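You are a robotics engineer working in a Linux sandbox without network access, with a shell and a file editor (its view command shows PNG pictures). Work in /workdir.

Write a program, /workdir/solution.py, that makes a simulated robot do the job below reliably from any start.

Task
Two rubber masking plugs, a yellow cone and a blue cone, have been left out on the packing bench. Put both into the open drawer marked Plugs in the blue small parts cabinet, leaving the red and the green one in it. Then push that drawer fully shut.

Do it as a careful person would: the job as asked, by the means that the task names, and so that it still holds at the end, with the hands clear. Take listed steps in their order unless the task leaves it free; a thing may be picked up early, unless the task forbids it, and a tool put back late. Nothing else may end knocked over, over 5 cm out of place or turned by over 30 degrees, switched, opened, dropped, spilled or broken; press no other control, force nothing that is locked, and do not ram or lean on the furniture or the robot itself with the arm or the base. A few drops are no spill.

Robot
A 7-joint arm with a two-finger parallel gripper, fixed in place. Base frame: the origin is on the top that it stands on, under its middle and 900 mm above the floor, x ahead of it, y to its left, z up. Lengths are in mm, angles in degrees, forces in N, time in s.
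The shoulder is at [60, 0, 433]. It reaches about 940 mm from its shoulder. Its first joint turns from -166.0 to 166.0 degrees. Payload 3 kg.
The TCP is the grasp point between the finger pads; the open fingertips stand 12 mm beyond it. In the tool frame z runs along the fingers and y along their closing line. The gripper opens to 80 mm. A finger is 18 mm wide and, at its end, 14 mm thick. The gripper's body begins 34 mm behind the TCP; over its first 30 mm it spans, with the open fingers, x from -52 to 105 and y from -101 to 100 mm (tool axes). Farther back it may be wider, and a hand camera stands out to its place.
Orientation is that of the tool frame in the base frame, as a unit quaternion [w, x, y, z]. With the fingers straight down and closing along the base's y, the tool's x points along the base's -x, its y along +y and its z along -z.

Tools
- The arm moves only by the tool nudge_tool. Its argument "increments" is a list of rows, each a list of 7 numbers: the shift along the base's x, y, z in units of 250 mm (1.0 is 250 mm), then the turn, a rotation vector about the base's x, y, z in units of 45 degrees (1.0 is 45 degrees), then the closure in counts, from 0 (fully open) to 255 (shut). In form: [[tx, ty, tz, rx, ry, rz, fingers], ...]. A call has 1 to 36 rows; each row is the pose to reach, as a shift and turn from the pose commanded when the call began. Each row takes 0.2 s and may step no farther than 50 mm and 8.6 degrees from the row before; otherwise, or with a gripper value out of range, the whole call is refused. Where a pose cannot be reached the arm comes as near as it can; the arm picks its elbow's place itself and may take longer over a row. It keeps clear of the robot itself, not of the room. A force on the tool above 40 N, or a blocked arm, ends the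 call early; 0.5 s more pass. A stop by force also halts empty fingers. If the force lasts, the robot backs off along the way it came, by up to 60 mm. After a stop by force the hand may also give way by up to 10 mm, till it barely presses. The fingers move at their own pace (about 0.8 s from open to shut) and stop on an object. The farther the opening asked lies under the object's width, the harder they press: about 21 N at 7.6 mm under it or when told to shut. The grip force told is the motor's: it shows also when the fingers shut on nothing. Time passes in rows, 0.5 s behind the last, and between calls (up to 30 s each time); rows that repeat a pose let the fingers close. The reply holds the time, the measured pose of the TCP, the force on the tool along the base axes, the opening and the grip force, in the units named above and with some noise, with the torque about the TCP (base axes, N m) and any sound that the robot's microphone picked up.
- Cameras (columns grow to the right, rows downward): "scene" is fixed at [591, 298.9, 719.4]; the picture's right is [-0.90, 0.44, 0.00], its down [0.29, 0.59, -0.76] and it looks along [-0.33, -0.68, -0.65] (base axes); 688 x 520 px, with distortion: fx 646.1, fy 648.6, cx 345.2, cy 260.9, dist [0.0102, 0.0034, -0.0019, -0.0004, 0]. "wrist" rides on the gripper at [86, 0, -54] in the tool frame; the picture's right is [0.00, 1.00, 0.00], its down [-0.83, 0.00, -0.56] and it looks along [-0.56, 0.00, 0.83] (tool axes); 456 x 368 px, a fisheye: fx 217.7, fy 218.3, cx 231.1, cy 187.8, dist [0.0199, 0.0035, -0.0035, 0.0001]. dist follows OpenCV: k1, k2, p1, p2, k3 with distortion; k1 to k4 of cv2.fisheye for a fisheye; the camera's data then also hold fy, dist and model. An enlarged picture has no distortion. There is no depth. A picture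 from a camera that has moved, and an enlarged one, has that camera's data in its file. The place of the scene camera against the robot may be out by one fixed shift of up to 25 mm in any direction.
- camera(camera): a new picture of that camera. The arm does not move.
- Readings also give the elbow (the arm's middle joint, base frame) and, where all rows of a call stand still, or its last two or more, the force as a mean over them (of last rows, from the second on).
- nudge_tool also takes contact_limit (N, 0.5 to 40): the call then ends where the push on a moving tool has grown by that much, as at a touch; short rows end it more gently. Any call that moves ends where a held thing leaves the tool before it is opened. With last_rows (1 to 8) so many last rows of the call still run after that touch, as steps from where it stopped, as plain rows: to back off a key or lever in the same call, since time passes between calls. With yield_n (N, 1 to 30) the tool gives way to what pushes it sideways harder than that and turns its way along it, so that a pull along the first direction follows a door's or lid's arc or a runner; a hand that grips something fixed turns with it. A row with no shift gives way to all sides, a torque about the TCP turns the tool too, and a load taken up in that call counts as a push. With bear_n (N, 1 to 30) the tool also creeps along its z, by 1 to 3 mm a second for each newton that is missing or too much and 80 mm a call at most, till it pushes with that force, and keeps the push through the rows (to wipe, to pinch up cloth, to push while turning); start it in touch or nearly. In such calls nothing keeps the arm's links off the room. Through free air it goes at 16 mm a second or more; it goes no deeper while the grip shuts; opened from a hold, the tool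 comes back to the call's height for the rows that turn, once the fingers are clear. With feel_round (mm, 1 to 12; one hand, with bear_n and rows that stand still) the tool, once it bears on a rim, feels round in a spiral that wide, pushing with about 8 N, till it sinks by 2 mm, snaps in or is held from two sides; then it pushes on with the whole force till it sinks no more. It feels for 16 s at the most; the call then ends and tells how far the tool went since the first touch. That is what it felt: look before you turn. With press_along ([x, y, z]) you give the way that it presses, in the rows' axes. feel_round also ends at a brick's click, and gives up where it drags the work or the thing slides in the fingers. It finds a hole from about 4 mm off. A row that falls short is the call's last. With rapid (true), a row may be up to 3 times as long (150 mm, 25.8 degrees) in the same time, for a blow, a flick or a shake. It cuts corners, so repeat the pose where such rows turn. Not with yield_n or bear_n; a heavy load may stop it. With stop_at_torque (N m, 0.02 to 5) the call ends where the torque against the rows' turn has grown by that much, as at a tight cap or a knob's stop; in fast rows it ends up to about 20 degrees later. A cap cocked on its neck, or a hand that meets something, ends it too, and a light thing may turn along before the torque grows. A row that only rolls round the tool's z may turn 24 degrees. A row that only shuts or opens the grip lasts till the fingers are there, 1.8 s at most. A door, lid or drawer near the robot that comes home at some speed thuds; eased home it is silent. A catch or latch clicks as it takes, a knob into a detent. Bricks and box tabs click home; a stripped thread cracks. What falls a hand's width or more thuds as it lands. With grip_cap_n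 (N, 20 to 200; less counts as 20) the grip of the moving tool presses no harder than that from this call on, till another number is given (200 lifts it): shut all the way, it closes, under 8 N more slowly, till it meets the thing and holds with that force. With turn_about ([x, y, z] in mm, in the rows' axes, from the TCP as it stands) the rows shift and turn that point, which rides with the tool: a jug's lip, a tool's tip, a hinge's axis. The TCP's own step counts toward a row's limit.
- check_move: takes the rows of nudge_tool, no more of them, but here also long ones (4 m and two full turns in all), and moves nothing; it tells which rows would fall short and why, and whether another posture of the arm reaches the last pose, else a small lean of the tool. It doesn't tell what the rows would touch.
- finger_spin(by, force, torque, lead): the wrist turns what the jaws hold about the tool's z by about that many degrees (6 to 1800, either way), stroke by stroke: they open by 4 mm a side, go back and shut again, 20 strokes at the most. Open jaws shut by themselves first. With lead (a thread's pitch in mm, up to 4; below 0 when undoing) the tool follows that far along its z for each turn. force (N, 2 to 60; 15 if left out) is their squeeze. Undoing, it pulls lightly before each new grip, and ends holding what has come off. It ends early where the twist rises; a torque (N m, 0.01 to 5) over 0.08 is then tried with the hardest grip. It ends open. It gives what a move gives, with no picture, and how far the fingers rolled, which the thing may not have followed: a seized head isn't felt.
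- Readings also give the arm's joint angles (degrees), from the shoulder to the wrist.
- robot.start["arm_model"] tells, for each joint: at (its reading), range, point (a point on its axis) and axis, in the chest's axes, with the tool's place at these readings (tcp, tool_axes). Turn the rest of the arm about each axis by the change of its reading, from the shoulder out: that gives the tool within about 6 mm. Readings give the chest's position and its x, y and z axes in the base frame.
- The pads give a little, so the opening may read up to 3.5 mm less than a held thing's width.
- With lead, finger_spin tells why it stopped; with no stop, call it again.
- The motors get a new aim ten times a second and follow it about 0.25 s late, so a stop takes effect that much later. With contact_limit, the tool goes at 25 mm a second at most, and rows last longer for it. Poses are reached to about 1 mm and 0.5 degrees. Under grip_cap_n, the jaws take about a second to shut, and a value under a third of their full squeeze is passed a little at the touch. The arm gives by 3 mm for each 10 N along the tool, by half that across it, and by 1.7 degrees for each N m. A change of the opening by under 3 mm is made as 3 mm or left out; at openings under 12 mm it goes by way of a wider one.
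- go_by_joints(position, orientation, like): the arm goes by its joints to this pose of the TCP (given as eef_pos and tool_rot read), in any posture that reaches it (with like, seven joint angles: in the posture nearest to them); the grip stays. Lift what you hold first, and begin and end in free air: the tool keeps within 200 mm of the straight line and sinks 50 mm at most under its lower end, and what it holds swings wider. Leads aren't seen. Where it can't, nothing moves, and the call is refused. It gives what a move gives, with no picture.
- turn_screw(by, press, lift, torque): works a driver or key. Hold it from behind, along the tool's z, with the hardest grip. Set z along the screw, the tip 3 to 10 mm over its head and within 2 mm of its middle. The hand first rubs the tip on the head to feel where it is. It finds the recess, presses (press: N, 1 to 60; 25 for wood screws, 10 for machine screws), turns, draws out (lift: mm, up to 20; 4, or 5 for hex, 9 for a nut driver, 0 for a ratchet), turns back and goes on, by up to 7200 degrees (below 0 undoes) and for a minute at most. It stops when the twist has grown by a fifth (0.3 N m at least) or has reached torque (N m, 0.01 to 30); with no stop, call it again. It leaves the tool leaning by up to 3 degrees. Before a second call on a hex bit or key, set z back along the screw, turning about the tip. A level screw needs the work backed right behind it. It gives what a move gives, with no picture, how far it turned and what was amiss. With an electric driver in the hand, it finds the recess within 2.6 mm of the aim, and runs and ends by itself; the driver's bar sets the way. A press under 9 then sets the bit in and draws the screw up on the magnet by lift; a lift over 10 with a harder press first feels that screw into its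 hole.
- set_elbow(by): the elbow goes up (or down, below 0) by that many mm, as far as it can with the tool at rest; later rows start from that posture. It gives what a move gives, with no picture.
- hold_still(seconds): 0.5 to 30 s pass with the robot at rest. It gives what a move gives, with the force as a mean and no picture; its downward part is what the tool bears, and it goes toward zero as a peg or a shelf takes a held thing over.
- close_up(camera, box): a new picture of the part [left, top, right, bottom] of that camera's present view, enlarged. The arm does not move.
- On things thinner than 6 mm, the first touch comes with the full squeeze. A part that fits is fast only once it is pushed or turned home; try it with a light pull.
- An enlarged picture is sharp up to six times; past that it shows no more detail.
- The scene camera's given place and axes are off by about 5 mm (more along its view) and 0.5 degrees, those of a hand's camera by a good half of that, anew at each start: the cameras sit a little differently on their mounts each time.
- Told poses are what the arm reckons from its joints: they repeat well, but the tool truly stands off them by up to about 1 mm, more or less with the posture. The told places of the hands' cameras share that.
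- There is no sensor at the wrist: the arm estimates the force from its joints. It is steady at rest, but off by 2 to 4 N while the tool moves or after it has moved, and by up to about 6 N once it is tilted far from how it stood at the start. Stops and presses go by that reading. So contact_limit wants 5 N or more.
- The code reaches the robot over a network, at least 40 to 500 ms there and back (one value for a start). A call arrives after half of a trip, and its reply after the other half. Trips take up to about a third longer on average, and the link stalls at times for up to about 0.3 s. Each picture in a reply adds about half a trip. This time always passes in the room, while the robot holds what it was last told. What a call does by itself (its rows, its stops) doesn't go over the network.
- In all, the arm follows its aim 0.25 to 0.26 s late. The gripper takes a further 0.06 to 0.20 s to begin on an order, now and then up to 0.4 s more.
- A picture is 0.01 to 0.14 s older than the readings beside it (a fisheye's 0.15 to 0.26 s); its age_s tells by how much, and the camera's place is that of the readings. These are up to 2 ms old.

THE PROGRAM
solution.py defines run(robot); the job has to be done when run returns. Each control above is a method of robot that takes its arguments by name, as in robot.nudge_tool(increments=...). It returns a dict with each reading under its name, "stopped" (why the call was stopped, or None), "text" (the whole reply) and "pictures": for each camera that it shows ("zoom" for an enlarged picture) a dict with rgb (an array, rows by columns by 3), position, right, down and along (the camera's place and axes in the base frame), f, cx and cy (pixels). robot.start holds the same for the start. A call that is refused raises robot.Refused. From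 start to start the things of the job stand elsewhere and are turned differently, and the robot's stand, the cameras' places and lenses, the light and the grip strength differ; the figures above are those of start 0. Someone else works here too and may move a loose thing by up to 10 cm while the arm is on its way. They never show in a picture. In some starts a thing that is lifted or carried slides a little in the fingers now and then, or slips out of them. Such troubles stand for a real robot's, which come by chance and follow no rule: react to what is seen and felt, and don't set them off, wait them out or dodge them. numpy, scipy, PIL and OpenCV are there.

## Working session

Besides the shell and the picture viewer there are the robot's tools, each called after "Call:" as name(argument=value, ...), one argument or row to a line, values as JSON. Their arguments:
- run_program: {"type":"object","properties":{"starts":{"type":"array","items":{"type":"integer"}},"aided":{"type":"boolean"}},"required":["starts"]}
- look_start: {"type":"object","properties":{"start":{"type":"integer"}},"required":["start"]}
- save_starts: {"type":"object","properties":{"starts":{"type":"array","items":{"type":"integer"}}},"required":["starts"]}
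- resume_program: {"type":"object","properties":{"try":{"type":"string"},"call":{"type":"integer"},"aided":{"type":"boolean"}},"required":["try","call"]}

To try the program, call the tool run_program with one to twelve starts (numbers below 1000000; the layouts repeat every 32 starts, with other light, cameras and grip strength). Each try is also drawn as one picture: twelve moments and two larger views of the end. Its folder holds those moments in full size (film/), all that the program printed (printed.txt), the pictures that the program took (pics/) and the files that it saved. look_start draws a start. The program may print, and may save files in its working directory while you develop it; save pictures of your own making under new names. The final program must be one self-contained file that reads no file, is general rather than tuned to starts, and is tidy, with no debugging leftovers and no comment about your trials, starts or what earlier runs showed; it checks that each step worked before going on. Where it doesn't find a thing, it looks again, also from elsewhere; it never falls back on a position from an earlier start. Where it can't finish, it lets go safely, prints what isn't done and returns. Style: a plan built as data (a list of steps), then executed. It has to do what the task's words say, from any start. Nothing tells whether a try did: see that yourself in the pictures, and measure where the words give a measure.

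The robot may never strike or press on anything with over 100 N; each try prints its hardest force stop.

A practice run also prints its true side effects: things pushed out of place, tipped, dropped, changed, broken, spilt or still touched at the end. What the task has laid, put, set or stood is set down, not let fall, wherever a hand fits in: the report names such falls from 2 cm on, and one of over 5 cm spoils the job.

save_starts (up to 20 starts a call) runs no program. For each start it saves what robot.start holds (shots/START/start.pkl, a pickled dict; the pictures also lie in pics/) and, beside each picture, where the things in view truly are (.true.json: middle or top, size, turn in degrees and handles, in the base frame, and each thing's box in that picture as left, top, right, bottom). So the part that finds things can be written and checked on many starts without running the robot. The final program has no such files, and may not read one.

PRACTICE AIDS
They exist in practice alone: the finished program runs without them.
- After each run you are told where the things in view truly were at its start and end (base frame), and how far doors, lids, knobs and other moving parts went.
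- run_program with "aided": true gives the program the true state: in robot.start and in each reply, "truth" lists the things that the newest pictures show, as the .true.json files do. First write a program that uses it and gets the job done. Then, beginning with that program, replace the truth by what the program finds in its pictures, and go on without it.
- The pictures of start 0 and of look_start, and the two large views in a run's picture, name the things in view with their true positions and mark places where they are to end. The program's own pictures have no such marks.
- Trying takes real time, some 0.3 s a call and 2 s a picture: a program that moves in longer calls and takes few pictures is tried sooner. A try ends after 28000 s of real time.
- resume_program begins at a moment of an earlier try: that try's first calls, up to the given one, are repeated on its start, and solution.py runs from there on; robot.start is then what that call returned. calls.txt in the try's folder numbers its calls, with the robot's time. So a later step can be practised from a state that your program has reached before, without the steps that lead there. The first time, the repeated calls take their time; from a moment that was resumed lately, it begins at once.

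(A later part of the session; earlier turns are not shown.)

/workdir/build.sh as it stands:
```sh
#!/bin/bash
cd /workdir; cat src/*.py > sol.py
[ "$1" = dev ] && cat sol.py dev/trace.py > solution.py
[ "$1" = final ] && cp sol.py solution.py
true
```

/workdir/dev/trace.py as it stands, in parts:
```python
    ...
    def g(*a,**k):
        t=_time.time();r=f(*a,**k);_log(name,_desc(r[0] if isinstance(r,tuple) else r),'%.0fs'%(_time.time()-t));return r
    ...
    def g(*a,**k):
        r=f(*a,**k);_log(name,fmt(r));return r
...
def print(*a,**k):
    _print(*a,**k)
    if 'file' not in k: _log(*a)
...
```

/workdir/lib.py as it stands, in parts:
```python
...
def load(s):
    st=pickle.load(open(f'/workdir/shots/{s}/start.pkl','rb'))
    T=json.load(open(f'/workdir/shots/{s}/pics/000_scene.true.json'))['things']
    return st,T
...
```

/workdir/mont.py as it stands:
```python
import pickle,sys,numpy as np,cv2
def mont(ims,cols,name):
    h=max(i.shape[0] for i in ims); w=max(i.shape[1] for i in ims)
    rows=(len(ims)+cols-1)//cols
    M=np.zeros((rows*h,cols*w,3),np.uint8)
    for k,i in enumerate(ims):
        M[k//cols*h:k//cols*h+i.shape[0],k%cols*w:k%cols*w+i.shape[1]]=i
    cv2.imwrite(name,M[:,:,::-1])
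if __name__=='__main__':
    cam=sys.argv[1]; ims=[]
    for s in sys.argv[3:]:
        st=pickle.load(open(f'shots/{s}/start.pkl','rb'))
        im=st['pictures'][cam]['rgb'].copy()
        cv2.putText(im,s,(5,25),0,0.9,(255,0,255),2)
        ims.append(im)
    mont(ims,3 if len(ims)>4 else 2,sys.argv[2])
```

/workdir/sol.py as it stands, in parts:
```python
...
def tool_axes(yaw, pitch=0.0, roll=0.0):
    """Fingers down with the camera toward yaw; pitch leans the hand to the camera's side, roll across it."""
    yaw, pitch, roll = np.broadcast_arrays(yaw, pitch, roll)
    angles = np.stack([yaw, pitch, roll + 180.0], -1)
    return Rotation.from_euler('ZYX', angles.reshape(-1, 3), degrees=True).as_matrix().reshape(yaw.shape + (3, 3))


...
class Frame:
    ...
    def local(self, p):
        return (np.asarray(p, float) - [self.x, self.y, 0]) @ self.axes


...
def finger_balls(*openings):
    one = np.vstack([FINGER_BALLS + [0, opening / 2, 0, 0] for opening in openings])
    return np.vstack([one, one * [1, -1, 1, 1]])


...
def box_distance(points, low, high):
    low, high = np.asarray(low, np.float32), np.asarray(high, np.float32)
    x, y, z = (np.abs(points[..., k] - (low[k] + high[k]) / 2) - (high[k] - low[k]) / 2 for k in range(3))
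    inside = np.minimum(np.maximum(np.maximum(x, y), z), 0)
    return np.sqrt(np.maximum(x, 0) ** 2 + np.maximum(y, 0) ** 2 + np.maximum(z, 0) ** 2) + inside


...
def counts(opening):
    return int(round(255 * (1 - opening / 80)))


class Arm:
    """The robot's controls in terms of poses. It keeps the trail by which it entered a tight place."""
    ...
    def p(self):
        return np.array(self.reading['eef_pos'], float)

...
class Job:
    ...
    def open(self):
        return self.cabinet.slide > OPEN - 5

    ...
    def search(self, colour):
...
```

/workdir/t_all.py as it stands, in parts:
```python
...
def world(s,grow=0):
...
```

View /workdir/runs/017_start3/film.png

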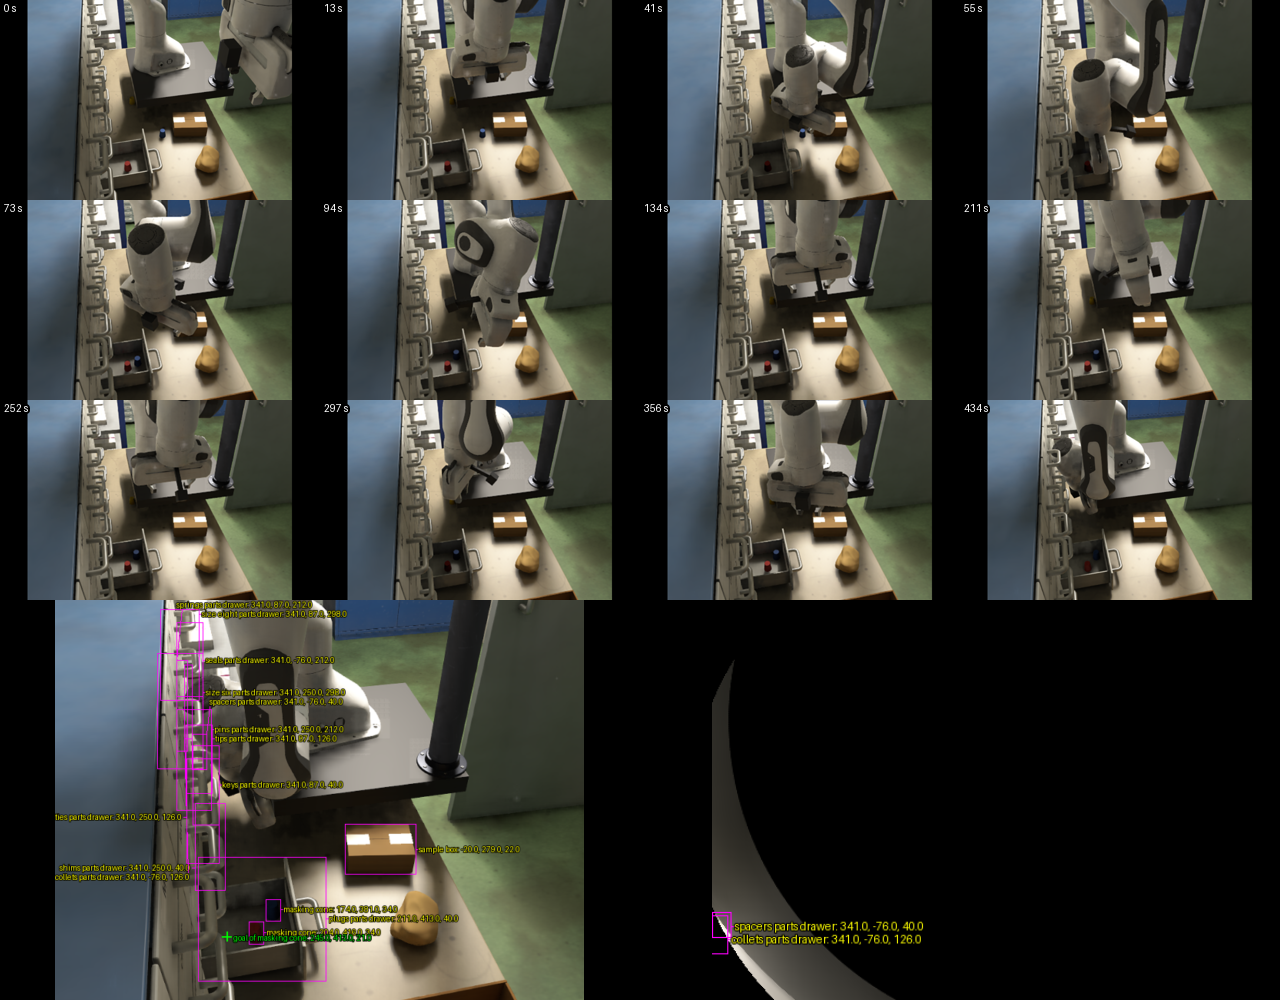

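```bash
cd /workdir; cat shots.py; python - <<'EOF'
import pickle,numpy as np
d=pickle.load(open('runs/017_start6/shots.pkl','rb'))
for k,s in enumerate(d['shots'][:22]): print(k,s['t'],s['hand'][0].round())
EOF
```

```text
import pickle,sys,numpy as np,cv2
from mont import mont
d=pickle.load(open(f'runs/{sys.argv[1]}/shots.pkl','rb'))
ks=[int(k) for k in sys.argv[2:]] or range(len(d['shots']))
ims=[]
for k in ks:
    im=np.ascontiguousarray((255*(d['shots'][k]['pic']['rgb']/255.)**0.75).astype(np.uint8));cv2.putText(im,f"{k} t{d['shots'][k]['t']:.0f}",(5,20),0,0.6,(255,0,255),2);ims.append(im)
print(len(d['shots']));mont(ims,3,'v/a.png')
0 7.6 [463. -18. 410.]
1 10.8 [494. -77. 190.]
2 14.4 [384. -66. 230.]
3 17.3 [ 514. -117.  170.]
4 22.0 [425. -66. 230.]
5 32.5 [ 363. -113.  110.]
6 36.5 [ 362. -123.   56.]
7 57.1 [495. -75. 190.]
8 60.8 [384. -65. 230.]
9 63.7 [ 514. -116.  170.]
10 68.4 [424. -65. 230.]
11 76.6 [ 337. -104.  102.]
12 80.1 [ 338. -104.   61.]
13 114.1 [ 514. -114.  170.]
14 143.2 [ 514. -115.  170.]
15 155.1 [ 189. -111.  104.]
16 159.5 [ 147. -133.   56.]
17 172.9 [494. -75. 190.]
18 176.6 [384. -66. 230.]
19 179.5 [ 515. -115.  170.]
20 184.2 [425. -65. 230.]
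21 204.2 [494. -75. 190.]
```

```bash
cd /workdir; python shots.py 017_start6 4 15 16 17 20 14
```

```text
69
```

View /workdir/v/a.png

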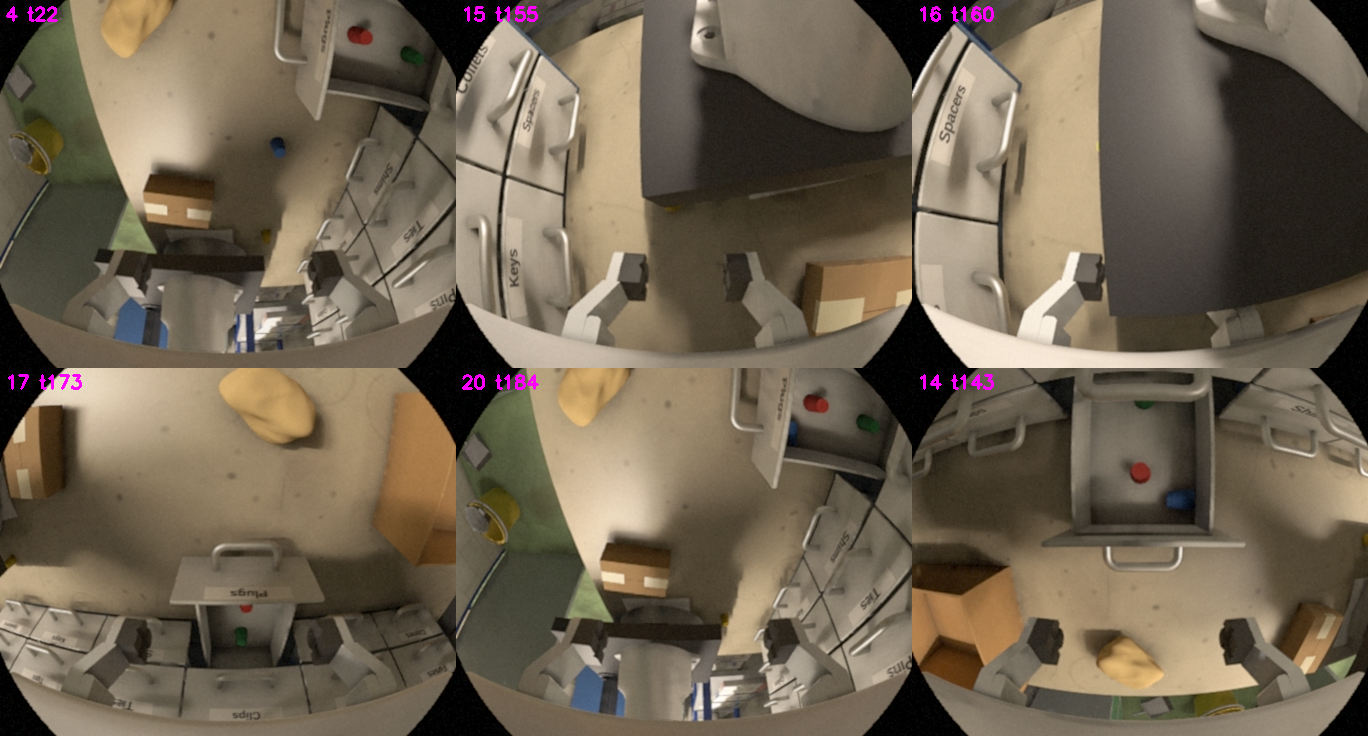

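```bash
cd /workdir; for r in 017_start19 017_start31 014_start29; do echo $r; grep -B3 -A9 "not where" runs/$r/log.txt | grep "see" | cut -c1-110 | sed -n '1p;2p;$p'; done; cat > t_map.py <<'EOF'
from t_all import *
rng=np.random.default_rng(int(sys.argv[1]))
for s in map(int,sys.argv[2:]):
    cab,cl,pl=world(s)
    print(s,'cab',np.round([cab.x,cab.y,cab.yaw]),'y',pl[0].centre[:2],cab.local(pl[0].centre)[:2],'b',pl[1].centre[:2],cab.local(pl[1].centre)[:2], 'plate gap y %.0f b %.0f'%tuple(S.box_distance(p.centre*[1,1,0]+85*S.UP,*S.PLATE) for p in pl))
EOF
python t_map.py 0 $(seq 0 31)
```

```text
017_start19
  see y[-272.   213.9   13. ]x4 b[-68.8 197.1  13. ]x4 r[ 2.5 69.4 34. ]x4
  see y[-272.   213.9   13. ]x4 b[-14.8 190.4  13. ]x1 r[ 2.5 69.4 34. ]x4
  see y[-271.1  213.5   13. ]x4 b[-15.3 189.7  13. ]x3 r[ 2.3 69.4 34. ]x3
017_start31
  see y[-187.9  200.4   13. ]x4 b[-202.5  149.7   13. ]x4 r[ 2.7 69.2 34. ]x3 g[ -1.5 -13.5  34. ]x1
  see y[-188.3  200.5   13. ]x4 b[-227.7  196.6   13. ]x1 r[ 2.7 69.2 34. ]x3 g[ -1.5 -13.5  34. ]x1
  see y[-188.1  200.3   13. ]x4 b[-222.   197.2   13. ]x4 r[ 2.9 69.8 34. ]x3 g[ -0.9 -12.4  34. ]x1
014_start29
  see y[-188.4  241.2   13. ]x4 b[-21.9 207.5  13. ]x4 r[ 2.7 69.8 34. ]x3
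  see y[-189.2  239.8   13. ]x4 b[ 30.8 182.   13. ]x1 r[ 2.7 69.8 34. ]x3
  see y[-188.7  241.4   13. ]x4 b[ 31.8 185.3  13. ]x3 r[ 3.  69.7 34. ]x3
0 cab [ 513. -274.   -0.] y [159. -74.] [-354.  199.] b [ 365. -154.] [-148.  119.] plate gap y 13 b 220
1 cab [ 134. -521.  -45.] y [   9. -251.] [-279.  103.] b [  98. -334.] [-158.  107.] plate gap y 115 b 198
2 cab [ 413. -274.   -0.] y [ 220. -131.] [-193.  142.] b [316. -33.] [-97. 240.] plate gap y 74 b 170
3 cab [274. 413.  90.] y [155. 106.] [-307.  118.] b [ 76. 293.] [-120.  197.] plate gap y 9 b 77
4 cab [ 169. -556.  -45.] y [  73. -269.] [-271.  135.] b [ 135. -262.] [-232.  184.] plate gap y 133 b 126
5 cab [556. 169.  45.] y [319. 145.] [-185.  151.] b [354. 305.] [-47. 239.] plate gap y 173 b 226
6 cab [ 513. -274.   -0.] y [ 128. -143.] [-385.  130.] b [ 350. -134.] [-163.  140.] plate gap y 7 b 204
7 cab [ 169. -556.  -45.] y [  81. -188.] [-322.  198.] b [ 107. -370.] [-175.   88.] plate gap y 52 b 234
8 cab [ 513. -274.   -0.] y [ 299. -176.] [-214.   97.] b [ 400. -119.] [-113.  154.] plate gap y 158 b 254
9 cab [ 169. -556.  -45.] y [  72. -249.] [-286.  149.] b [ 226. -271.] [-161.  242.] plate gap y 113 b 157
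10 cab [ 513. -274.   -0.] y [ 352. -154.] [-161.  119.] b [455. -58.] [-58. 216.] plate gap y 207 b 309
11 cab [556. 169.  45.] y [300.  65.] [-255.  108.] b [397. 252.] [-54. 171.] plate gap y 154 b 254
12 cab [ 563. -224.   -0.] y [385. -92.] [-178.  132.] b [446. -92.] [-117.  132.] plate gap y 239 b 300
13 cab [ 169. -556.  -45.] y [ 146. -146.] [-306.  274.] b [ 193. -370.] [-115.  149.] plate gap y 10 b 239
14 cab [ 513. -274.   -0.] y [ 225. -184.] [-288.   89.] b [ 374. -110.] [-139.  164.] plate gap y 92 b 228
15 cab [  99. -485.  -45.] y [ 243. -268.] [-52. 256.] b [ 227. -325.] [-23. 204.] plate gap y 164 b 206
16 cab [ 563. -224.   -0.] y [319. -42.] [-244.  181.] b [ 368. -126.] [-195.   97.] plate gap y 173 b 222
17 cab [ 205. -591.  -45.] y [ 148. -317.] [-234.  154.] b [ 199. -423.] [-123.  115.] plate gap y 181 b 292
18 cab [ 513. -274.   -0.] y [347. -42.] [-166.  232.] b [402. -84.] [-111.  190.] plate gap y 201 b 256
19 cab [485.  98.  45.] y [144.  57.] [-270.  212.] b [298. 189.] [-68. 197.] plate gap y -2 b 152
20 cab [ 205. -592.  -45.] y [ 178. -280.] [-240.  202.] b [ 184. -399.] [-151.  122.] plate gap y 148 b 266
21 cab [  99. -485.  -45.] y [  18. -189.] [-267.  152.] b [  76. -325.] [-129.   97.] plate gap y 53 b 189
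22 cab [  99. -485.  -45.] y [  74. -194.] [-223.  188.] b [ 163. -205.] [-153.  244.] plate gap y 58 b 71
23 cab [ 513. -224.   -0.] y [230. -72.] [-283.  151.] b [329. -24.] [-184.  200.] plate gap y 84 b 183
24 cab [ 563. -274.   -0.] y [ 338. -188.] [-225.   85.] b [ 390. -178.] [-173.   95.] plate gap y 199 b 248
25 cab [592. 205.  45.] y [257. 148.] [-277.  197.] b [325. 324.] [-105.  273.] plate gap y 111 b 209
26 cab [ 513. -274.   -0.] y [ 280. -159.] [-233.  114.] b [ 332. -144.] [-181.  130.] plate gap y 136 b 186
27 cab [  99. -485.  -45.] y [ -61. -199.] [-315.   89.] b [  33. -293.] [-182.   89.] plate gap y 63 b 157
28 cab [ 169. -556.  -45.] y [  46. -296.] [-271.   97.] b [ 149. -266.] [-219.  191.] plate gap y 160 b 130
29 cab [  99. -485.  -45.] y [ 135. -183.] [-188.  239.] b [ 160. -348.] [-54. 140.] plate gap y 47 b 212
30 cab [556. 169.  45.] y [355.  99.] [-192.   93.] b [339. 327.] [-42. 265.] plate gap y 209 b 223
31 cab [ 513. -274.   -0.] y [326. -74.] [-187.  200.] b [ 420. -161.] [-93. 112.] plate gap y 180 b 275
```

```bash
cd /workdir; python - <<'EOF'
import pickle
d=pickle.load(open('shots/3/start.pkl','rb'))
for j in d['arm_model']['joints'] if 'joints' in d['arm_model'] else d['arm_model']: print(j)
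EOF
cat t_opt.py; cat dev/x2.py | head -60; ls dev; cat runs/016_start19/printed.txt | head -30 | cut -c1-400
```

```text
at
range
point
axis
slides
tcp
tool_axes
from t_all import *
np.set_printoptions(precision=1)
def parts(room,q):
    frames=S.link_frames(q);radii=np.concatenate([np.array(b)[:,3] for b in S.LINK_BALLS.values()])
    pts=np.concatenate([frames[:,k-1,None,:3,3]+np.array(b)[:,:3]@frames[:,k-1,:3,:3].mT for k,b in S.LINK_BALLS.items()],1)
    o=(np.minimum(room.distance(pts),pts[...,2])-radii)[0];w,wr=pts[:,12:],radii[12:]
    st=(S.stand_distance(w)-wr)[0];ap=(np.linalg.norm(w[:,3:,None]-pts[:,None,:4],axis=-1)-wr[3:,None]-radii[:4])[0]
    p,R=S.tool_pose(q);B=np.vstack([S.HAND_BALLS,S.finger_balls(*room.openings)]);P=p[0]+B[:,:3]@R[0].T
    h1=room.distance(P)-B[:,3];h2=S.stand_distance(P)-B[:,3]
    return f'arm out {o.min():.1f}#{o.argmin()} stand {st.min():.1f}#{st.argmin()+12} own {ap.min():.1f} | hand room {h1.min():.1f}@{B[h1.argmin(),:3].round()} stand {h2.min():.1f}@{B[h2.argmin(),:3].round()}'
def opt(s,k,opening,back,seed,iters=14):
    cab,cl,pl=world(s);plug=pl[k];rng=np.random.default_rng(seed)
    room=S.Room(cab,cl,(),tuple(np.arange(opening,19,-14))+(19.,))
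    lo=np.array([0,-80,-45,back,-7]);hi=-lo;hi[0]=360;hi[3]=17
    x=rng.uniform(lo,hi,(25000,5))
    p,R,_=S.grasp_poses(plug,x);h=room.hand_clearance(p,R);i=np.argsort(-h)[:2500];x=x[i]
    q,pose=S.postures(p[i],R[i],(-80,-60,-40,-20,0,20,40,60,80));x=x[pose];g=np.minimum(h[i][pose],room.arm_clearance(q))
    for it in range(iters):
        keep=[]
        for j in np.argsort(-g):
            if sum(np.abs(q[j]-q[m]).max()<25 for m in keep)<4: keep.append(j)
            if len(keep)>=32: break
        x,q,g=x[keep],q[keep],g[keep];sp=0.8**it
        x2=np.clip(x.repeat(30,0)+rng.normal(size=(30*len(x),5))*sp*[6,5,5,2,1.5],lo-[99,0,0,0,0],hi+[99,0,0,0,0]);q2=q.repeat(30,0);q2[:,2]+=rng.normal(size=len(q2))*sp*10
        p,R,_=S.grasp_poses(plug,x2);q2,ok=S.solve_joints(q2,p,R,8,True)
        g2=np.where(ok,np.minimum(room.hand_clearance(p,R),room.arm_clearance(q2)),-99)
        x,q,g=np.vstack([x,x2]),np.vstack([q,q2]),np.r_[g,g2]
    shown=[]
    for j in np.argsort(-g):
        if len(shown)<3 and all(np.abs((x[j]-x[m])[:3]).max()>15 for m in shown):
            shown.append(j);y=x[j].copy();y[0]=(y[0]-cab.yaw)%360
            print(s,opening,f'g {g[j]:.1f}',y,q[j].round(),'\n      ',parts(room,q[j][None]))
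if __name__=='__main__':
    for s in map(int,sys.argv[2:]):
        for o in (32.,): opt(s,0,o,float(sys.argv[1]),0)

def run(robot):
    import re,pickle
    arm=Arm(robot);rng=np.random.default_rng(1);out=[]
    arm.move(arm.p+[60,0,30]);arm.move(arm.p+[30,0,130])
    for opening in (36.,0.,80.):
      arm.grip(opening)
      B=np.vstack([HAND_BALLS,finger_balls(opening)])
      def gap(p,R): return (box_distance(p[:,None]+B[:,:3]@R.T,*PLATE)-B[:,3]).min(1)
      n=0
      while n<(330 if opening==36 else 50):
        yaw=rng.uniform(0,360);lean=rng.uniform(0,55);side=rng.normal()*35
        R=Rotation.from_rotvec(lean*heading(side+90),degrees=True).as_matrix()@tool_axes(yaw)
        z=rng.uniform(15,90);y=rng.uniform(0,120)
        xs=np.arange(330,100,-1.);p=np.c_[xs,0*xs+y,0*xs+z];g=gap(p,R)
        k=int(np.argmax(g<34));e=int(np.argmax(g<0))
        if k==0 or e==0: continue
        idx=np.unique(np.linspace(k,e,33).round().astype(int))
        q,_=postures(p[[e]],R[None],(0,))
        if not len(q) or joint_room(q)[0]<3 or abs(q[0,6]-arm.q[6])>150: continue
        rot=Rotation.from_matrix(R@arm.R.T).as_rotvec(degrees=True)
        pts=np.vstack([[330,y,220],p[k]+[30,0,20],p[idx]])
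        rows=[[*((P-arm.p)/250),*(rot/45),counts(opening)] for P in pts]
        try: t=robot.check_move(increments=rows)['text']
        except robot.Refused as ex: t='refused '+str(ex)
        out.append((opening,pts,R,t));n+=1
    pickle.dump(out,open('chk.pkl','wb'));print(len(out))
gather.py
trace.py
x1.py
x2.py
430
```

```bash
cd /workdir; python - <<'EOF'
import pickle
d=pickle.load(open('shots/3/start.pkl','rb'))
print(d['arm_model']['range'])
EOF
./build.sh; python t_opt.py 3 3; ls runs/016_start19 runs/015_start19; cat t_chk7.py
```

```text
[[-164.0, 164.0], [-99.0, 99.0], [-164.0, 164.0], [6.0, 174.0], [-164.0, 164.0], [-33.0, 179.0], [-209.0, 119.0]]
3 32.0 g -1.2 [ 88.7 -17.2  17.1   3.    0.6] [ 88.  40. -14. 161.  87.  21. -17.] 
       arm out 1.5#21 stand 49.8#19 own 176.9 | hand room 8.1@[ -30.  -18. -117.] stand -0.5@[ 14.  21. -39.]
3 32.0 g -6.3 [117.5 -63.5  44.    5.2   3.7] [ 93.  54. -19. 140.  13.  61.   0.] 
       arm out -4.0#21 stand 34.7#23 own 264.4 | hand room -6.3@[ -12.  -76. -130.] stand -2.5@[  0.  27. -93.]
runs/015_start19:
calls.txt
film
film.png
pics
printed.txt
solution.py

runs/016_start19:
calls.txt
chk.pkl
film
film.png
pics
printed.txt
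solution.py
from t_chk6 import *
def d(B,x): return np.minimum(cap(B,[x[0],0,x[1],x[2],x[3]]).min(1),pl(B).min(1)-x[4])
for z1 in (0,30,200):
    r=least_squares(lambda x:np.r_[d(Bb,[x[0],x[1],x[1]+z1,*x[2:]]),np.minimum(d(Bo,[x[0],x[1],x[1]+z1,*x[2:]]),0)],[60,170,96,3],loss='soft_l1',diff_step=1e-3)
    x=[r.x[0],r.x[1],r.x[1]+z1,*r.x[2:]];e=d(Bb,x);print('%.0f'%r.cost,np.array(x),np.percentile(e,[0,5,25,50,75,95,100]))
x=[60,170,370,100,2.7]
HB=np.vstack([S.HAND_BALLS,S.finger_balls(36)])
import collections;G=collections.defaultdict(list)
for B in Bb:
    c=cap(B,[60,0,170,370,100]);p=pl(B)
    w,g=('cap',c) if c.min()<p.min()-2.7 else ('pl',p);b=HB[g.argmin()]
    G[w,round(b[0]/10)*10,round(abs(b[1])/30)*30,round(b[2]/15)*15].append(g.min())
for k in sorted(G): 
    if len(G[k])>2 or max(G[k])>6: print(k,len(G[k]),np.percentile(G[k],[0,50,100]))
```

```bash
cd /workdir; python - <<'EOF'
import pickle,collections,re
d=pickle.load(open('runs/016_start19/chk.pkl','rb'))
c=collections.OrderedDict()
for o,p,R,t in d:
    k=re.sub(r'-?[\d.]+','#',t);k=re.sub(r'(#, )+','#,',k)[:150]
    c.setdefault(k,[]).append(t)
for k,v in list(c.items())[:6]: print(len(v),v[0][:700],'\n')
EOF
```

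```text
38 would fall short: row 28, 29, 30, 31, 32, 33, 34, 35 (row 28: the arm would meet the robot's body; short by 5.0 mm and 0.0 degrees; no clear posture reaches the last pose from here) 

208 would fall short: row 34, 35 (row 34: the arm would meet the robot's body; short by 4.0 mm and 0.0 degrees; no clear posture reaches the last pose from here; it does with the tool turned by [-7.0, 12.0, 6.0] degrees about the base axes) 

34 would fall short: row 35 (row 35: the arm would meet the robot's body; short by 3.0 mm and 0.0 degrees; no clear posture reaches the last pose from here; it does with the tool turned by [-7.0, 8.0, 11.0] degrees about the base axes) 

4 would fall short: row 2, 3, 4, 5, 6, 7, 8, 9, 10, 11, 12, 13, 14, 15, 16, 17, 18, 19, 20, 21, 22, 23, 24, 25, 26, 27, 28, 29, 30, 31, 32, 33, 34, 35 (row 2: joint 2, 7 at its end (1 is at the shoulder); short by 178.0 mm and 1.0 degrees; no clear posture reaches the last pose from here; it does with the tool turned by [12.0, 6.0, -6.0] degrees about the base axes) 

140 every row is in reach 

1 would fall short: row 1, 2, 3, 4, 5, 6, 7, 8, 9, 10, 11, 12, 13, 14, 15, 16, 17, 18, 19, 20, 21, 22, 23, 24, 25, 26, 27, 28, 29, 30, 31, 32, 33, 34, 35 (row 1: the arm would meet the robot's body; short by 71.0 mm and 71.0 degrees; another posture of the arm reaches the last pose) 
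```

```bash
cd /workdir; cat t_chk6.py; python t_chk7.py 2>&1 | tail -32
```

```text
import pickle,re,numpy as np,sol as S
from scipy.optimize import least_squares
np.set_printoptions(precision=1,suppress=True,linewidth=220)
D=pickle.load(open('runs/016_start19/chk.pkl','rb'));OK=[];BD=[]
for o,pts,R,t in D:
    m=re.search(r'\(row (\d+): ([^;]*); short by ([\d.]+)',t)
    if not m: OK.append((o,pts[-1]+[3,0,0],R));continue
    k=int(m.group(1))-1
    if k<=2 or 'body' not in m.group(2): continue
    BD.append((o,pts[k]+[float(m.group(3)),0,0],R))
def balls(o,p,R):
    B=np.vstack([S.HAND_BALLS,S.finger_balls(o)]);return np.c_[p+B[:,:3]@R.T,B[:,3]]
Bb,Bo=(np.array([balls(*a) for a in L]) for L in (BD,OK))
def pl(B): return S.box_distance(B[...,:3],*S.PLATE)-B[...,3]
def cap(B,x): return np.sqrt((B[...,0]-x[0])**2+(B[...,1]-x[1])**2+(B[...,2]-np.clip(B[...,2],x[2],x[3]))**2)-x[4]-B[...,3]
def cyl(B,x):
    a=np.hypot(B[...,0]-x[0],B[...,1]-x[1])-x[4];b=np.maximum(x[2]-B[...,2],B[...,2]-x[3]);return np.hypot(np.maximum(a,0),np.maximum(b,0))+np.minimum(np.maximum(a,b),0)-B[...,3]
def box(B,x): return S.box_distance(B[...,:3],(-100,-x[1]-70,x[2]),(x[0]+x[4],x[1]+70,x[3]))-B[...,3]
if __name__=='__main__':
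  for f in (cap,cyl,box):
    best=None
    for z in (120,160,200):
        def d(B,x): return np.minimum(f(B,x).min(1),pl(B).min(1)-x[5])
        r=least_squares(lambda x:np.r_[d(Bb,x),np.minimum(d(Bo,x),0)],[60,0.1,z,z+60,90,4],loss='soft_l1',diff_step=1e-3)
        if not best or r.cost<best.cost: best=r
    print(f.__name__,'%.0f'%best.cost,best.x,np.percentile(d(Bb,best.x),[0,5,25,50,75,95,100]),np.percentile(d(Bo,best.x),[0,5,25,50]))
213 [ 52.6 172.9 172.9 108.6   2.7] [-5.4 -2.5 -0.6  0.5  1.2  2.2 15.7]
211 [ 52.3 172.4 202.4 108.7   2.7] [-5.3 -2.4 -0.6  0.5  1.2  2.1 15.7]
211 [ 52.3 172.4 372.4 108.7   2.7] [-5.3 -2.4 -0.6  0.5  1.2  2.1 15.7]
('cap', -10, 90, -45) 37 [-4.3 -0.1  4.4]
('cap', 10, 90, -45) 33 [-3.3  1.   3.9]
('cap', 100, 0, -60) 14 [-0.9  2.   4.2]
('cap', 110, 0, -75) 42 [-1.8  1.8  4.2]
('pl', -50, 0, -45) 18 [2.2 4.5 7.6]
('pl', -10, 30, 15) 22 [2.3 3.8 4.5]
('pl', -10, 60, -45) 9 [1.3 2.  3.4]
('pl', -10, 90, -90) 1 [18.4 18.4 18.4]
('pl', -10, 90, -45) 11 [0.4 2.5 4.8]
('pl', 0, 30, -15) 4 [2.  2.1 3.2]
('pl', 0, 90, -60) 3 [2.1 4.  5.3]
('pl', 10, 30, 0) 4 [2.4 2.9 3.5]
('pl', 10, 30, 15) 30 [3.  3.9 4.9]
('pl', 10, 60, -45) 6 [1.4 1.8 2.5]
('pl', 10, 90, -45) 16 [0.6 2.4 5.3]
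('pl', 100, 0, -60) 13 [2.1 3.5 4.4]
```

```bash
cd /workdir; cat > dev/x3.py <<'EOF'

def run(robot):
    import re,pickle
    arm=Arm(robot);rng=np.random.default_rng(1);out=[]
    for n in range(260):
        ypr=rng.uniform([172,-26,0],[188,-10,28]);R=tool_axes(*ypr);y=rng.uniform(100,125)
        rot=Rotation.from_matrix(R@arm.R.T).as_rotvec(degrees=True)
        if n%2:
            x=rng.uniform(168,175);line=np.c_[np.full(33,x),np.full(33,y),np.linspace(46,14,33)]
        else:
            z=rng.uniform(38,70) if n%4 else 40.;line=np.c_[np.linspace(172,140,33),np.full(33,y),np.full(33,z)]
        pts=np.vstack([[190,y,100],[180,y,line[0,2]+5],line])
        rows=[[*((P-arm.p)/250),*(rot/45),counts(36.)] for P in pts]
        try: t=robot.check_move(increments=rows)['text']
        except robot.Refused as ex: t='refused '+str(ex)
        out.append((ypr,pts,R,t))
    pickle.dump(out,open('chk.pkl','wb'));print(len(out),arm.p,arm.q)
EOF
cat sol.py dev/x3.py > solution.py; sed -n 68,73p runs/017_start3/calls.txt
```

```text
68 214.0 s go_by_joints
69 216.5 s go_by_joints
70 218.3 s go_by_joints
71 220.1 s go_by_joints
72 221.7 s nudge_tool
73 221.8 s camera
```

Call:
resume_program(
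  try="017_start3",
  call=72,
)

```text
start 3: the program ran to its end; ended at 249 s after 260 calls; force stops 0; side effects: none; picture: runs/018_start3/film.png
truly, at the start (base frame, mm): masking cone middle [155.0, 106.0, 13.0], turned -20.0 degrees; parts plugs top [245.0, 413.0, 21.0], turned -90.0 degrees; masking cone middle [76.0, 293.0, 13.0], turned 0.0 degrees; plugs parts drawer middle [211.0, 413.0, 40.0], slid to 130.0 (shut 0.0, open 152.0); packing paper wad middle [-35.0, 432.0, 21.0]; size four parts drawer middle [341.0, 576.0, 298.0], slid to 0.0 (shut 0.0, open 152.0); size five parts drawer middle [341.0, 413.0, 298.0], slid to 0.0 (shut 0.0, open 152.0); shipping carton middle [10.0, 710.0, 50.0], turned -90.0 degrees; circlips parts drawer middle [341.0, 576.0, 212.0], slid to 0.0 (shut 0.0, open 152.0); rivets parts drawer middle [341.0, 413.0, 212.0], slid to 0.0 (shut 0.0, open 152.0); masking cone middle [204.0, 416.0, 34.0], turned -90.0 degrees; size three parts drawer middle [341.0, 739.0, 298.0], slid to 0.0 (shut 0.0, open 152.0); sample box middle [-20.0, 279.0, 22.0], turned -100.0 degrees; lamps parts drawer middle [341.0, 576.0, 126.0], slid to 0.0 (shut 0.0, open 152.0)
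truly, at the end (base frame, mm): masking cone middle [155.0, 106.0, 13.0], turned -20.0 degrees; parts plugs top [245.0, 413.0, 21.0], turned -90.0 degrees; masking cone middle [174.0, 381.0, 34.0], turned -45.0 degrees; plugs parts drawer middle [211.0, 413.0, 40.0], slid to 130.0 (shut 0.0, open 152.0); tips parts drawer middle [341.0, 87.0, 126.0], slid to 0.0 (shut 0.0, open 152.0); ties parts drawer middle [341.0, 250.0, 126.0], slid to 0.0 (shut 0.0, open 152.0); springs parts drawer middle [341.0, 87.0, 212.0], slid to 0.0 (shut 0.0, open 152.0); keys parts drawer middle [341.0, 87.0, 40.0], slid to 0.0 (shut 0.0, open 152.0); pins parts drawer middle [341.0, 250.0, 212.0], slid to 0.0 (shut 0.0, open 152.0); shims parts drawer middle [341.0, 250.0, 40.0], slid to -0.0 (shut 0.0, open 152.0); size eight parts drawer middle [341.0, 87.0, 298.0], slid to 0.0 (shut 0.0, open 152.0); size six parts drawer middle [341.0, 250.0, 298.0], slid to 0.0 (shut 0.0, open 152.0); sample box middle [-20.0, 279.0, 22.0], turned -100.0 degrees; masking cone middle [204.0, 416.0, 34.0], turned -90.0 degrees; collets parts drawer middle [341.0, -76.0, 126.0], slid to 0.0 (shut 0.0, open 152.0); seals parts drawer middle [341.0, -76.0, 212.0], slid to 0.0 (shut 0.0, open 152.0)
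truly, parts that move: plugs parts drawer slides from 0 (shut) to 152 (open) mm: 130 at the start, 130 to 130 on the way, 130 at the end; size four parts drawer slides from 0 (shut) to 152 (open) mm: 0 at the start, 0 to 0 on the way, 0 at the end; size five parts drawer slides from 0 (shut) to 152 (open) mm: 0 at the start, 0 to 0 on the way, 0 at the end; circlips parts drawer slides from 0 (shut) to 152 (open) mm: 0 at the start, 0 to 0 on the way, 0 at the end; rivets parts drawer slides from 0 (shut) to 152 (open) mm: 0 at the start, 0 to 0 on the way, 0 at the end; size three parts drawer slides from 0 (shut) to 152 (open) mm: 0 at the start, 0 to 0 on the way, 0 at the end; lamps parts drawer slides from 0 (shut) to 152 (open) mm: 0 at the start, 0 to 0 on the way, 0 at the end; size six parts drawer slides from 0 (shut) to 152 (open) mm: 0 at the start, 0 to 0 on the way, 0 at the end
260 [179.4 155.  132.7] [ 61.   19.   21.5 166.3 109.9 -14.9 -34.6]
```

```bash
cd /workdir; cat > t_chk8.py <<'EOF'
import pickle,re,numpy as np,sol as S,collections
np.set_printoptions(precision=1,suppress=True,linewidth=220)
D=pickle.load(open('runs/018_start3/chk.pkl','rb'))
B=np.vstack([S.HAND_BALLS,S.finger_balls(36)]);rows=[];c=collections.Counter()
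for n,(ypr,pts,R,t) in enumerate(D):
    m=re.search(r'\(row (\d+): ([^;]*); short by ([\d.]+)',t)
    if not m: c[t[:30]]+=1;continue
    k=int(m.group(1))-1
    if k<=2 or 'body' not in m.group(2): c[(k,m.group(2))]+=1;continue
    p=pts[k]+float(m.group(3))*np.array([0,0,1] if n%2 else [1,0,0])
    P=p+B[:,:3]@R.T;g=S.box_distance(P,*S.PLATE)-B[:,3];col=np.linalg.norm(P-np.clip(P,*S.COLUMN_AXIS),axis=-1)-97-B[:,3]
    rows.append((n%2,*ypr,*p,float(m.group(3)),g.min(),*B[g.argmin(),:3],col.min(),*B[col.argmin(),:3]))
print(c);rows=np.array(rows)
for v in (1,0):
    r=rows[rows[:,0]==v];r=r[np.argsort(r[:,2])];print(r[::4,1:])
EOF
python t_chk8.py
```

```text
Counter({(2, "the arm would meet the robot's body"): 21, (1, "the arm would meet the robot's body"): 15, (0, "the arm would meet the robot's body"): 5, (0, 'joint 5, 6 at its end (1 is at the shoulder)'): 4})
[[187.5 -25.9  12.2 168.8 107.1  21.    3.    4.1  96.   11.  -53.7  17.3 108.3 -11.  -72. ]
 [176.9 -25.4  21.5 170.3 106.   26.    4.    4.7  96.   11.  -53.7  37.4 108.3 -11.  -72. ]
 [186.2 -24.8  24.  169.5 107.9  28.    4.    4.7  96.   11.  -53.7  29.9 108.3 -11.  -72. ]
 [172.7 -24.3  14.5 170.  106.3  24.    4.    4.3  96.   11.  -53.7  34.4 108.3 -11.  -72. ]
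 [185.6 -23.6   5.6 169.9 116.2  22.    4.    4.4  96.   11.  -53.7  19.2 108.3 -11.  -72. ]
 [179.7 -23.   23.9 171.9 122.1  30.    4.    4.6  96.   11.  -53.7  49.8  14.5 -96.  -39. ]
 [172.1 -22.6  21.3 169.4 104.   29.    4.    4.4  96.   11.  -53.7  33.4  14.5 -96.  -39. ]
 [186.9 -22.3  20.3 173.5 112.1  29.    4.    4.5  96.   11.  -53.7  28.8 108.3 -11.  -72. ]
 [175.9 -21.9   2.  173.3 106.4  23.    3.    4.2  96.   11.  -53.7  17.4 108.3 -11.  -72. ]
 [184.9 -21.4   6.4 172.9 119.3  25.    4.    4.6  96.   11.  -53.7  22.8 108.3 -11.  -72. ]
 [186.2 -20.9   0.6 168.4 120.7  24.    3.    4.4  96.   11.  -53.7  15.2 108.3 -11.  -72. ]
 [172.2 -20.8  26.1 170.7 119.8  34.    4.    4.6  96.   11.  -53.7  36.2  14.5 -96.  -39. ]
 [174.1 -19.8   9.5 170.9 121.9  28.    4.    4.7  96.   11.  -53.7  34.3  14.  -96.  -75. ]
 [180.  -19.4  19.2 172.2 108.2  32.    3.    4.3  96.   11.  -53.7  30.9 108.3 -11.  -72. ]
 [172.4 -18.9  10.4 168.9 111.9  29.    3.    4.1  96.   11.  -53.7  26.3  14.  -96.  -75. ]
 [175.2 -18.4  10.8 169.8 115.3  30.    3.    4.4  96.   11.  -53.7  30.5  14.  -96.  -75. ]
 [184.3 -17.6   4.2 170.8 124.1  29.    3.    4.3  96.   11.  -53.7  22.7 108.3 -11.  -72. ]
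 [183.3 -17.3  13.  172.8 111.7  32.    3.    4.1  96.   11.  -53.7  22.1 108.3 -11.  -72. ]
 [173.5 -16.4   7.3 170.  106.6  32.    4.    4.9  96.   11.  -53.7  21.3  14.  -96.  -87. ]
 [178.  -16.   14.  173.8 100.9  34.    3.    4.1  96.   11.  -53.7  20.2 108.3 -11.  -72. ]
 [183.6 -15.5  12.1 172.4 121.7  34.    3.    4.1  96.   11.  -53.7  29.1 108.3 -11.  -72. ]
 [176.5 -14.6   6.1 171.8 108.1  34.    4.    4.8  96.   11.  -53.7  19.3 108.3 -11.  -72. ]
 [175.1 -13.2   5.4 174.  102.   36.    4.    4.9  96.   11.  -53.7  15.1 108.3 -11.  -72. ]
 [182.1 -12.9  26.1 173.8 104.1  45.    4.    4.7  96.   11.  -53.7  29.  108.3 -11.  -72. ]
 [177.9 -12.8  26.7 171.2 120.6  45.    3.    4.2  96.   11.  -53.7  29.6  14.5 -96.  -39. ]
 [181.4 -11.8  14.1 174.5 101.9  40.    3.    4.   96.   11.  -53.7  15.1 108.3 -11.  -72. ]
 [185.8 -11.3  26.2 171.5 114.7  48.    3.    0.1   0.   81.  -54.   32.4 108.3 -11.  -72. ]
 [178.9 -10.8  19.2 175.  117.8  44.    3.    4.2  96.   11.  -53.7  28.7  14.  -96.  -63. ]
 [176.9 -10.    7.3 172.2 121.2  41.    4.    4.8  96.   11.  -53.7  18.7  14.  -96.  -87. ]]
[[178.6 -25.5   5.1 149.  107.2  40.    4.    0.3  14.5  96.  -39.    8.  108.3 -11.  -72. ]
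 [172.3 -24.7   6.1 155.  110.4  52.8   3.   -0.4  14.5 -96.  -39.   10.1  14.  -96.  -63. ]
 [178.7 -24.3  17.7 153.  109.5  40.    4.   -0.   14.5  42.7 -39.   24.6  14.5 -96.  -39. ]
 [175.4 -23.9  14.2 151.  119.6  47.4   4.    1.   14.5  85.3 -39.   16.8  14.5 -96.  -39. ]
 [172.7 -23.2   5.4 157.  113.4  40.    4.   -0.2  14.5 -96.  -39.   16.2  14.  -96.  -75. ]
 [184.9 -22.2  23.8 165.  117.8  44.4   3.   -0.6   0.   81.  -54.   34.5  96.  -11.  -53.7]
 [184.9 -21.7   7.9 162.  120.6  61.9   3.   -0.2  14.5  85.3 -39.   17.  108.3 -11.  -72. ]
 [187.8 -20.7  13.1 168.  124.8  40.    4.    1.4  14.5  74.7 -39.   26.6 108.3 -11.  -72. ]
 [172.  -20.1   1.6 163.  116.   40.    4.   -0.4  14.5 -96.  -39.   15.1  14.  -96.  -87. ]
 [180.7 -20.   21.  161.  103.3  49.9   3.    0.3  14.5  64.  -39.   20.8  96.  -11.  -53.7]
 [184.8 -19.6  12.6 164.  123.1  40.    4.    1.   14.5  74.7 -39.   26.9 108.3 -11.  -72. ]
 [176.8 -18.6  22.4 154.  116.4  39.3   3.   -0.   14.5  32.  -39.   20.1  14.5 -96.  -39. ]
 [175.5 -18.    2.7 161.  112.8  63.3   4.    5.4   6.5 -29.5  -3.    8.   14.  -96.  -63. ]
 [177.7 -17.3  16.9 157.  116.   51.8   3.   -0.3  14.5  85.3 -39.   15.4  14.5 -96.  -39. ]
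 [178.8 -16.8  27.1 157.  111.5  40.    4.    0.2  14.5  21.3 -39.   21.9  14.5 -96.  -39. ]
 [176.6 -16.3  23.4 155.  105.5  40.    3.   -0.2  14.5  21.3 -39.   14.5  14.5 -96.  -39. ]
 [187.6 -16.   19.4 174.  113.   47.9   3.    0.7  14.   96.  -51.   21.1 108.3 -11.  -72. ]
 [177.8 -15.7  10.7 155.  109.5  40.    3.   -0.   14.5  64.  -39.   11.7  14.  -96.  -75. ]
 [177.1 -14.9  15.1 156.  122.2  40.    4.    0.4  14.5  42.7 -39.   16.8  14.  -96.  -63. ]
 [181.  -14.2  26.4 164.  105.9  53.4   3.   -0.4   0.   81.  -54.   20.3  14.5 -96.  -39. ]
 [172.4 -13.9  15.1 166.  108.2  63.2   4.    8.4   6.5 -29.5   9.5   6.4  14.5 -96.  -39. ]
 [178.7 -12.7  18.5 161.  110.2  63.2   3.   -0.4  14.5  96.  -39.    9.4  14.5 -96.  -39. ]
 [183.9 -12.3  24.1 171.  109.3  60.7   4.    0.6  14.   96.  -51.   24.5  96.  -11.  -53.7]
 [185.8 -12.   13.2 170.  106.9  40.    4.    0.5  14.   96.  -51.   11.3 108.3 -11.  -72. ]
 [182.3 -10.8   9.8 164.  118.9  40.1   3.    0.3  14.5  85.3 -39.   20.4  14.  -96.  -87. ]
 [174.6 -10.5  14.4 169.  102.9  58.    4.   10.7  14.5 -21.3 -39.    7.7  14.  -96.  -63. ]]
```

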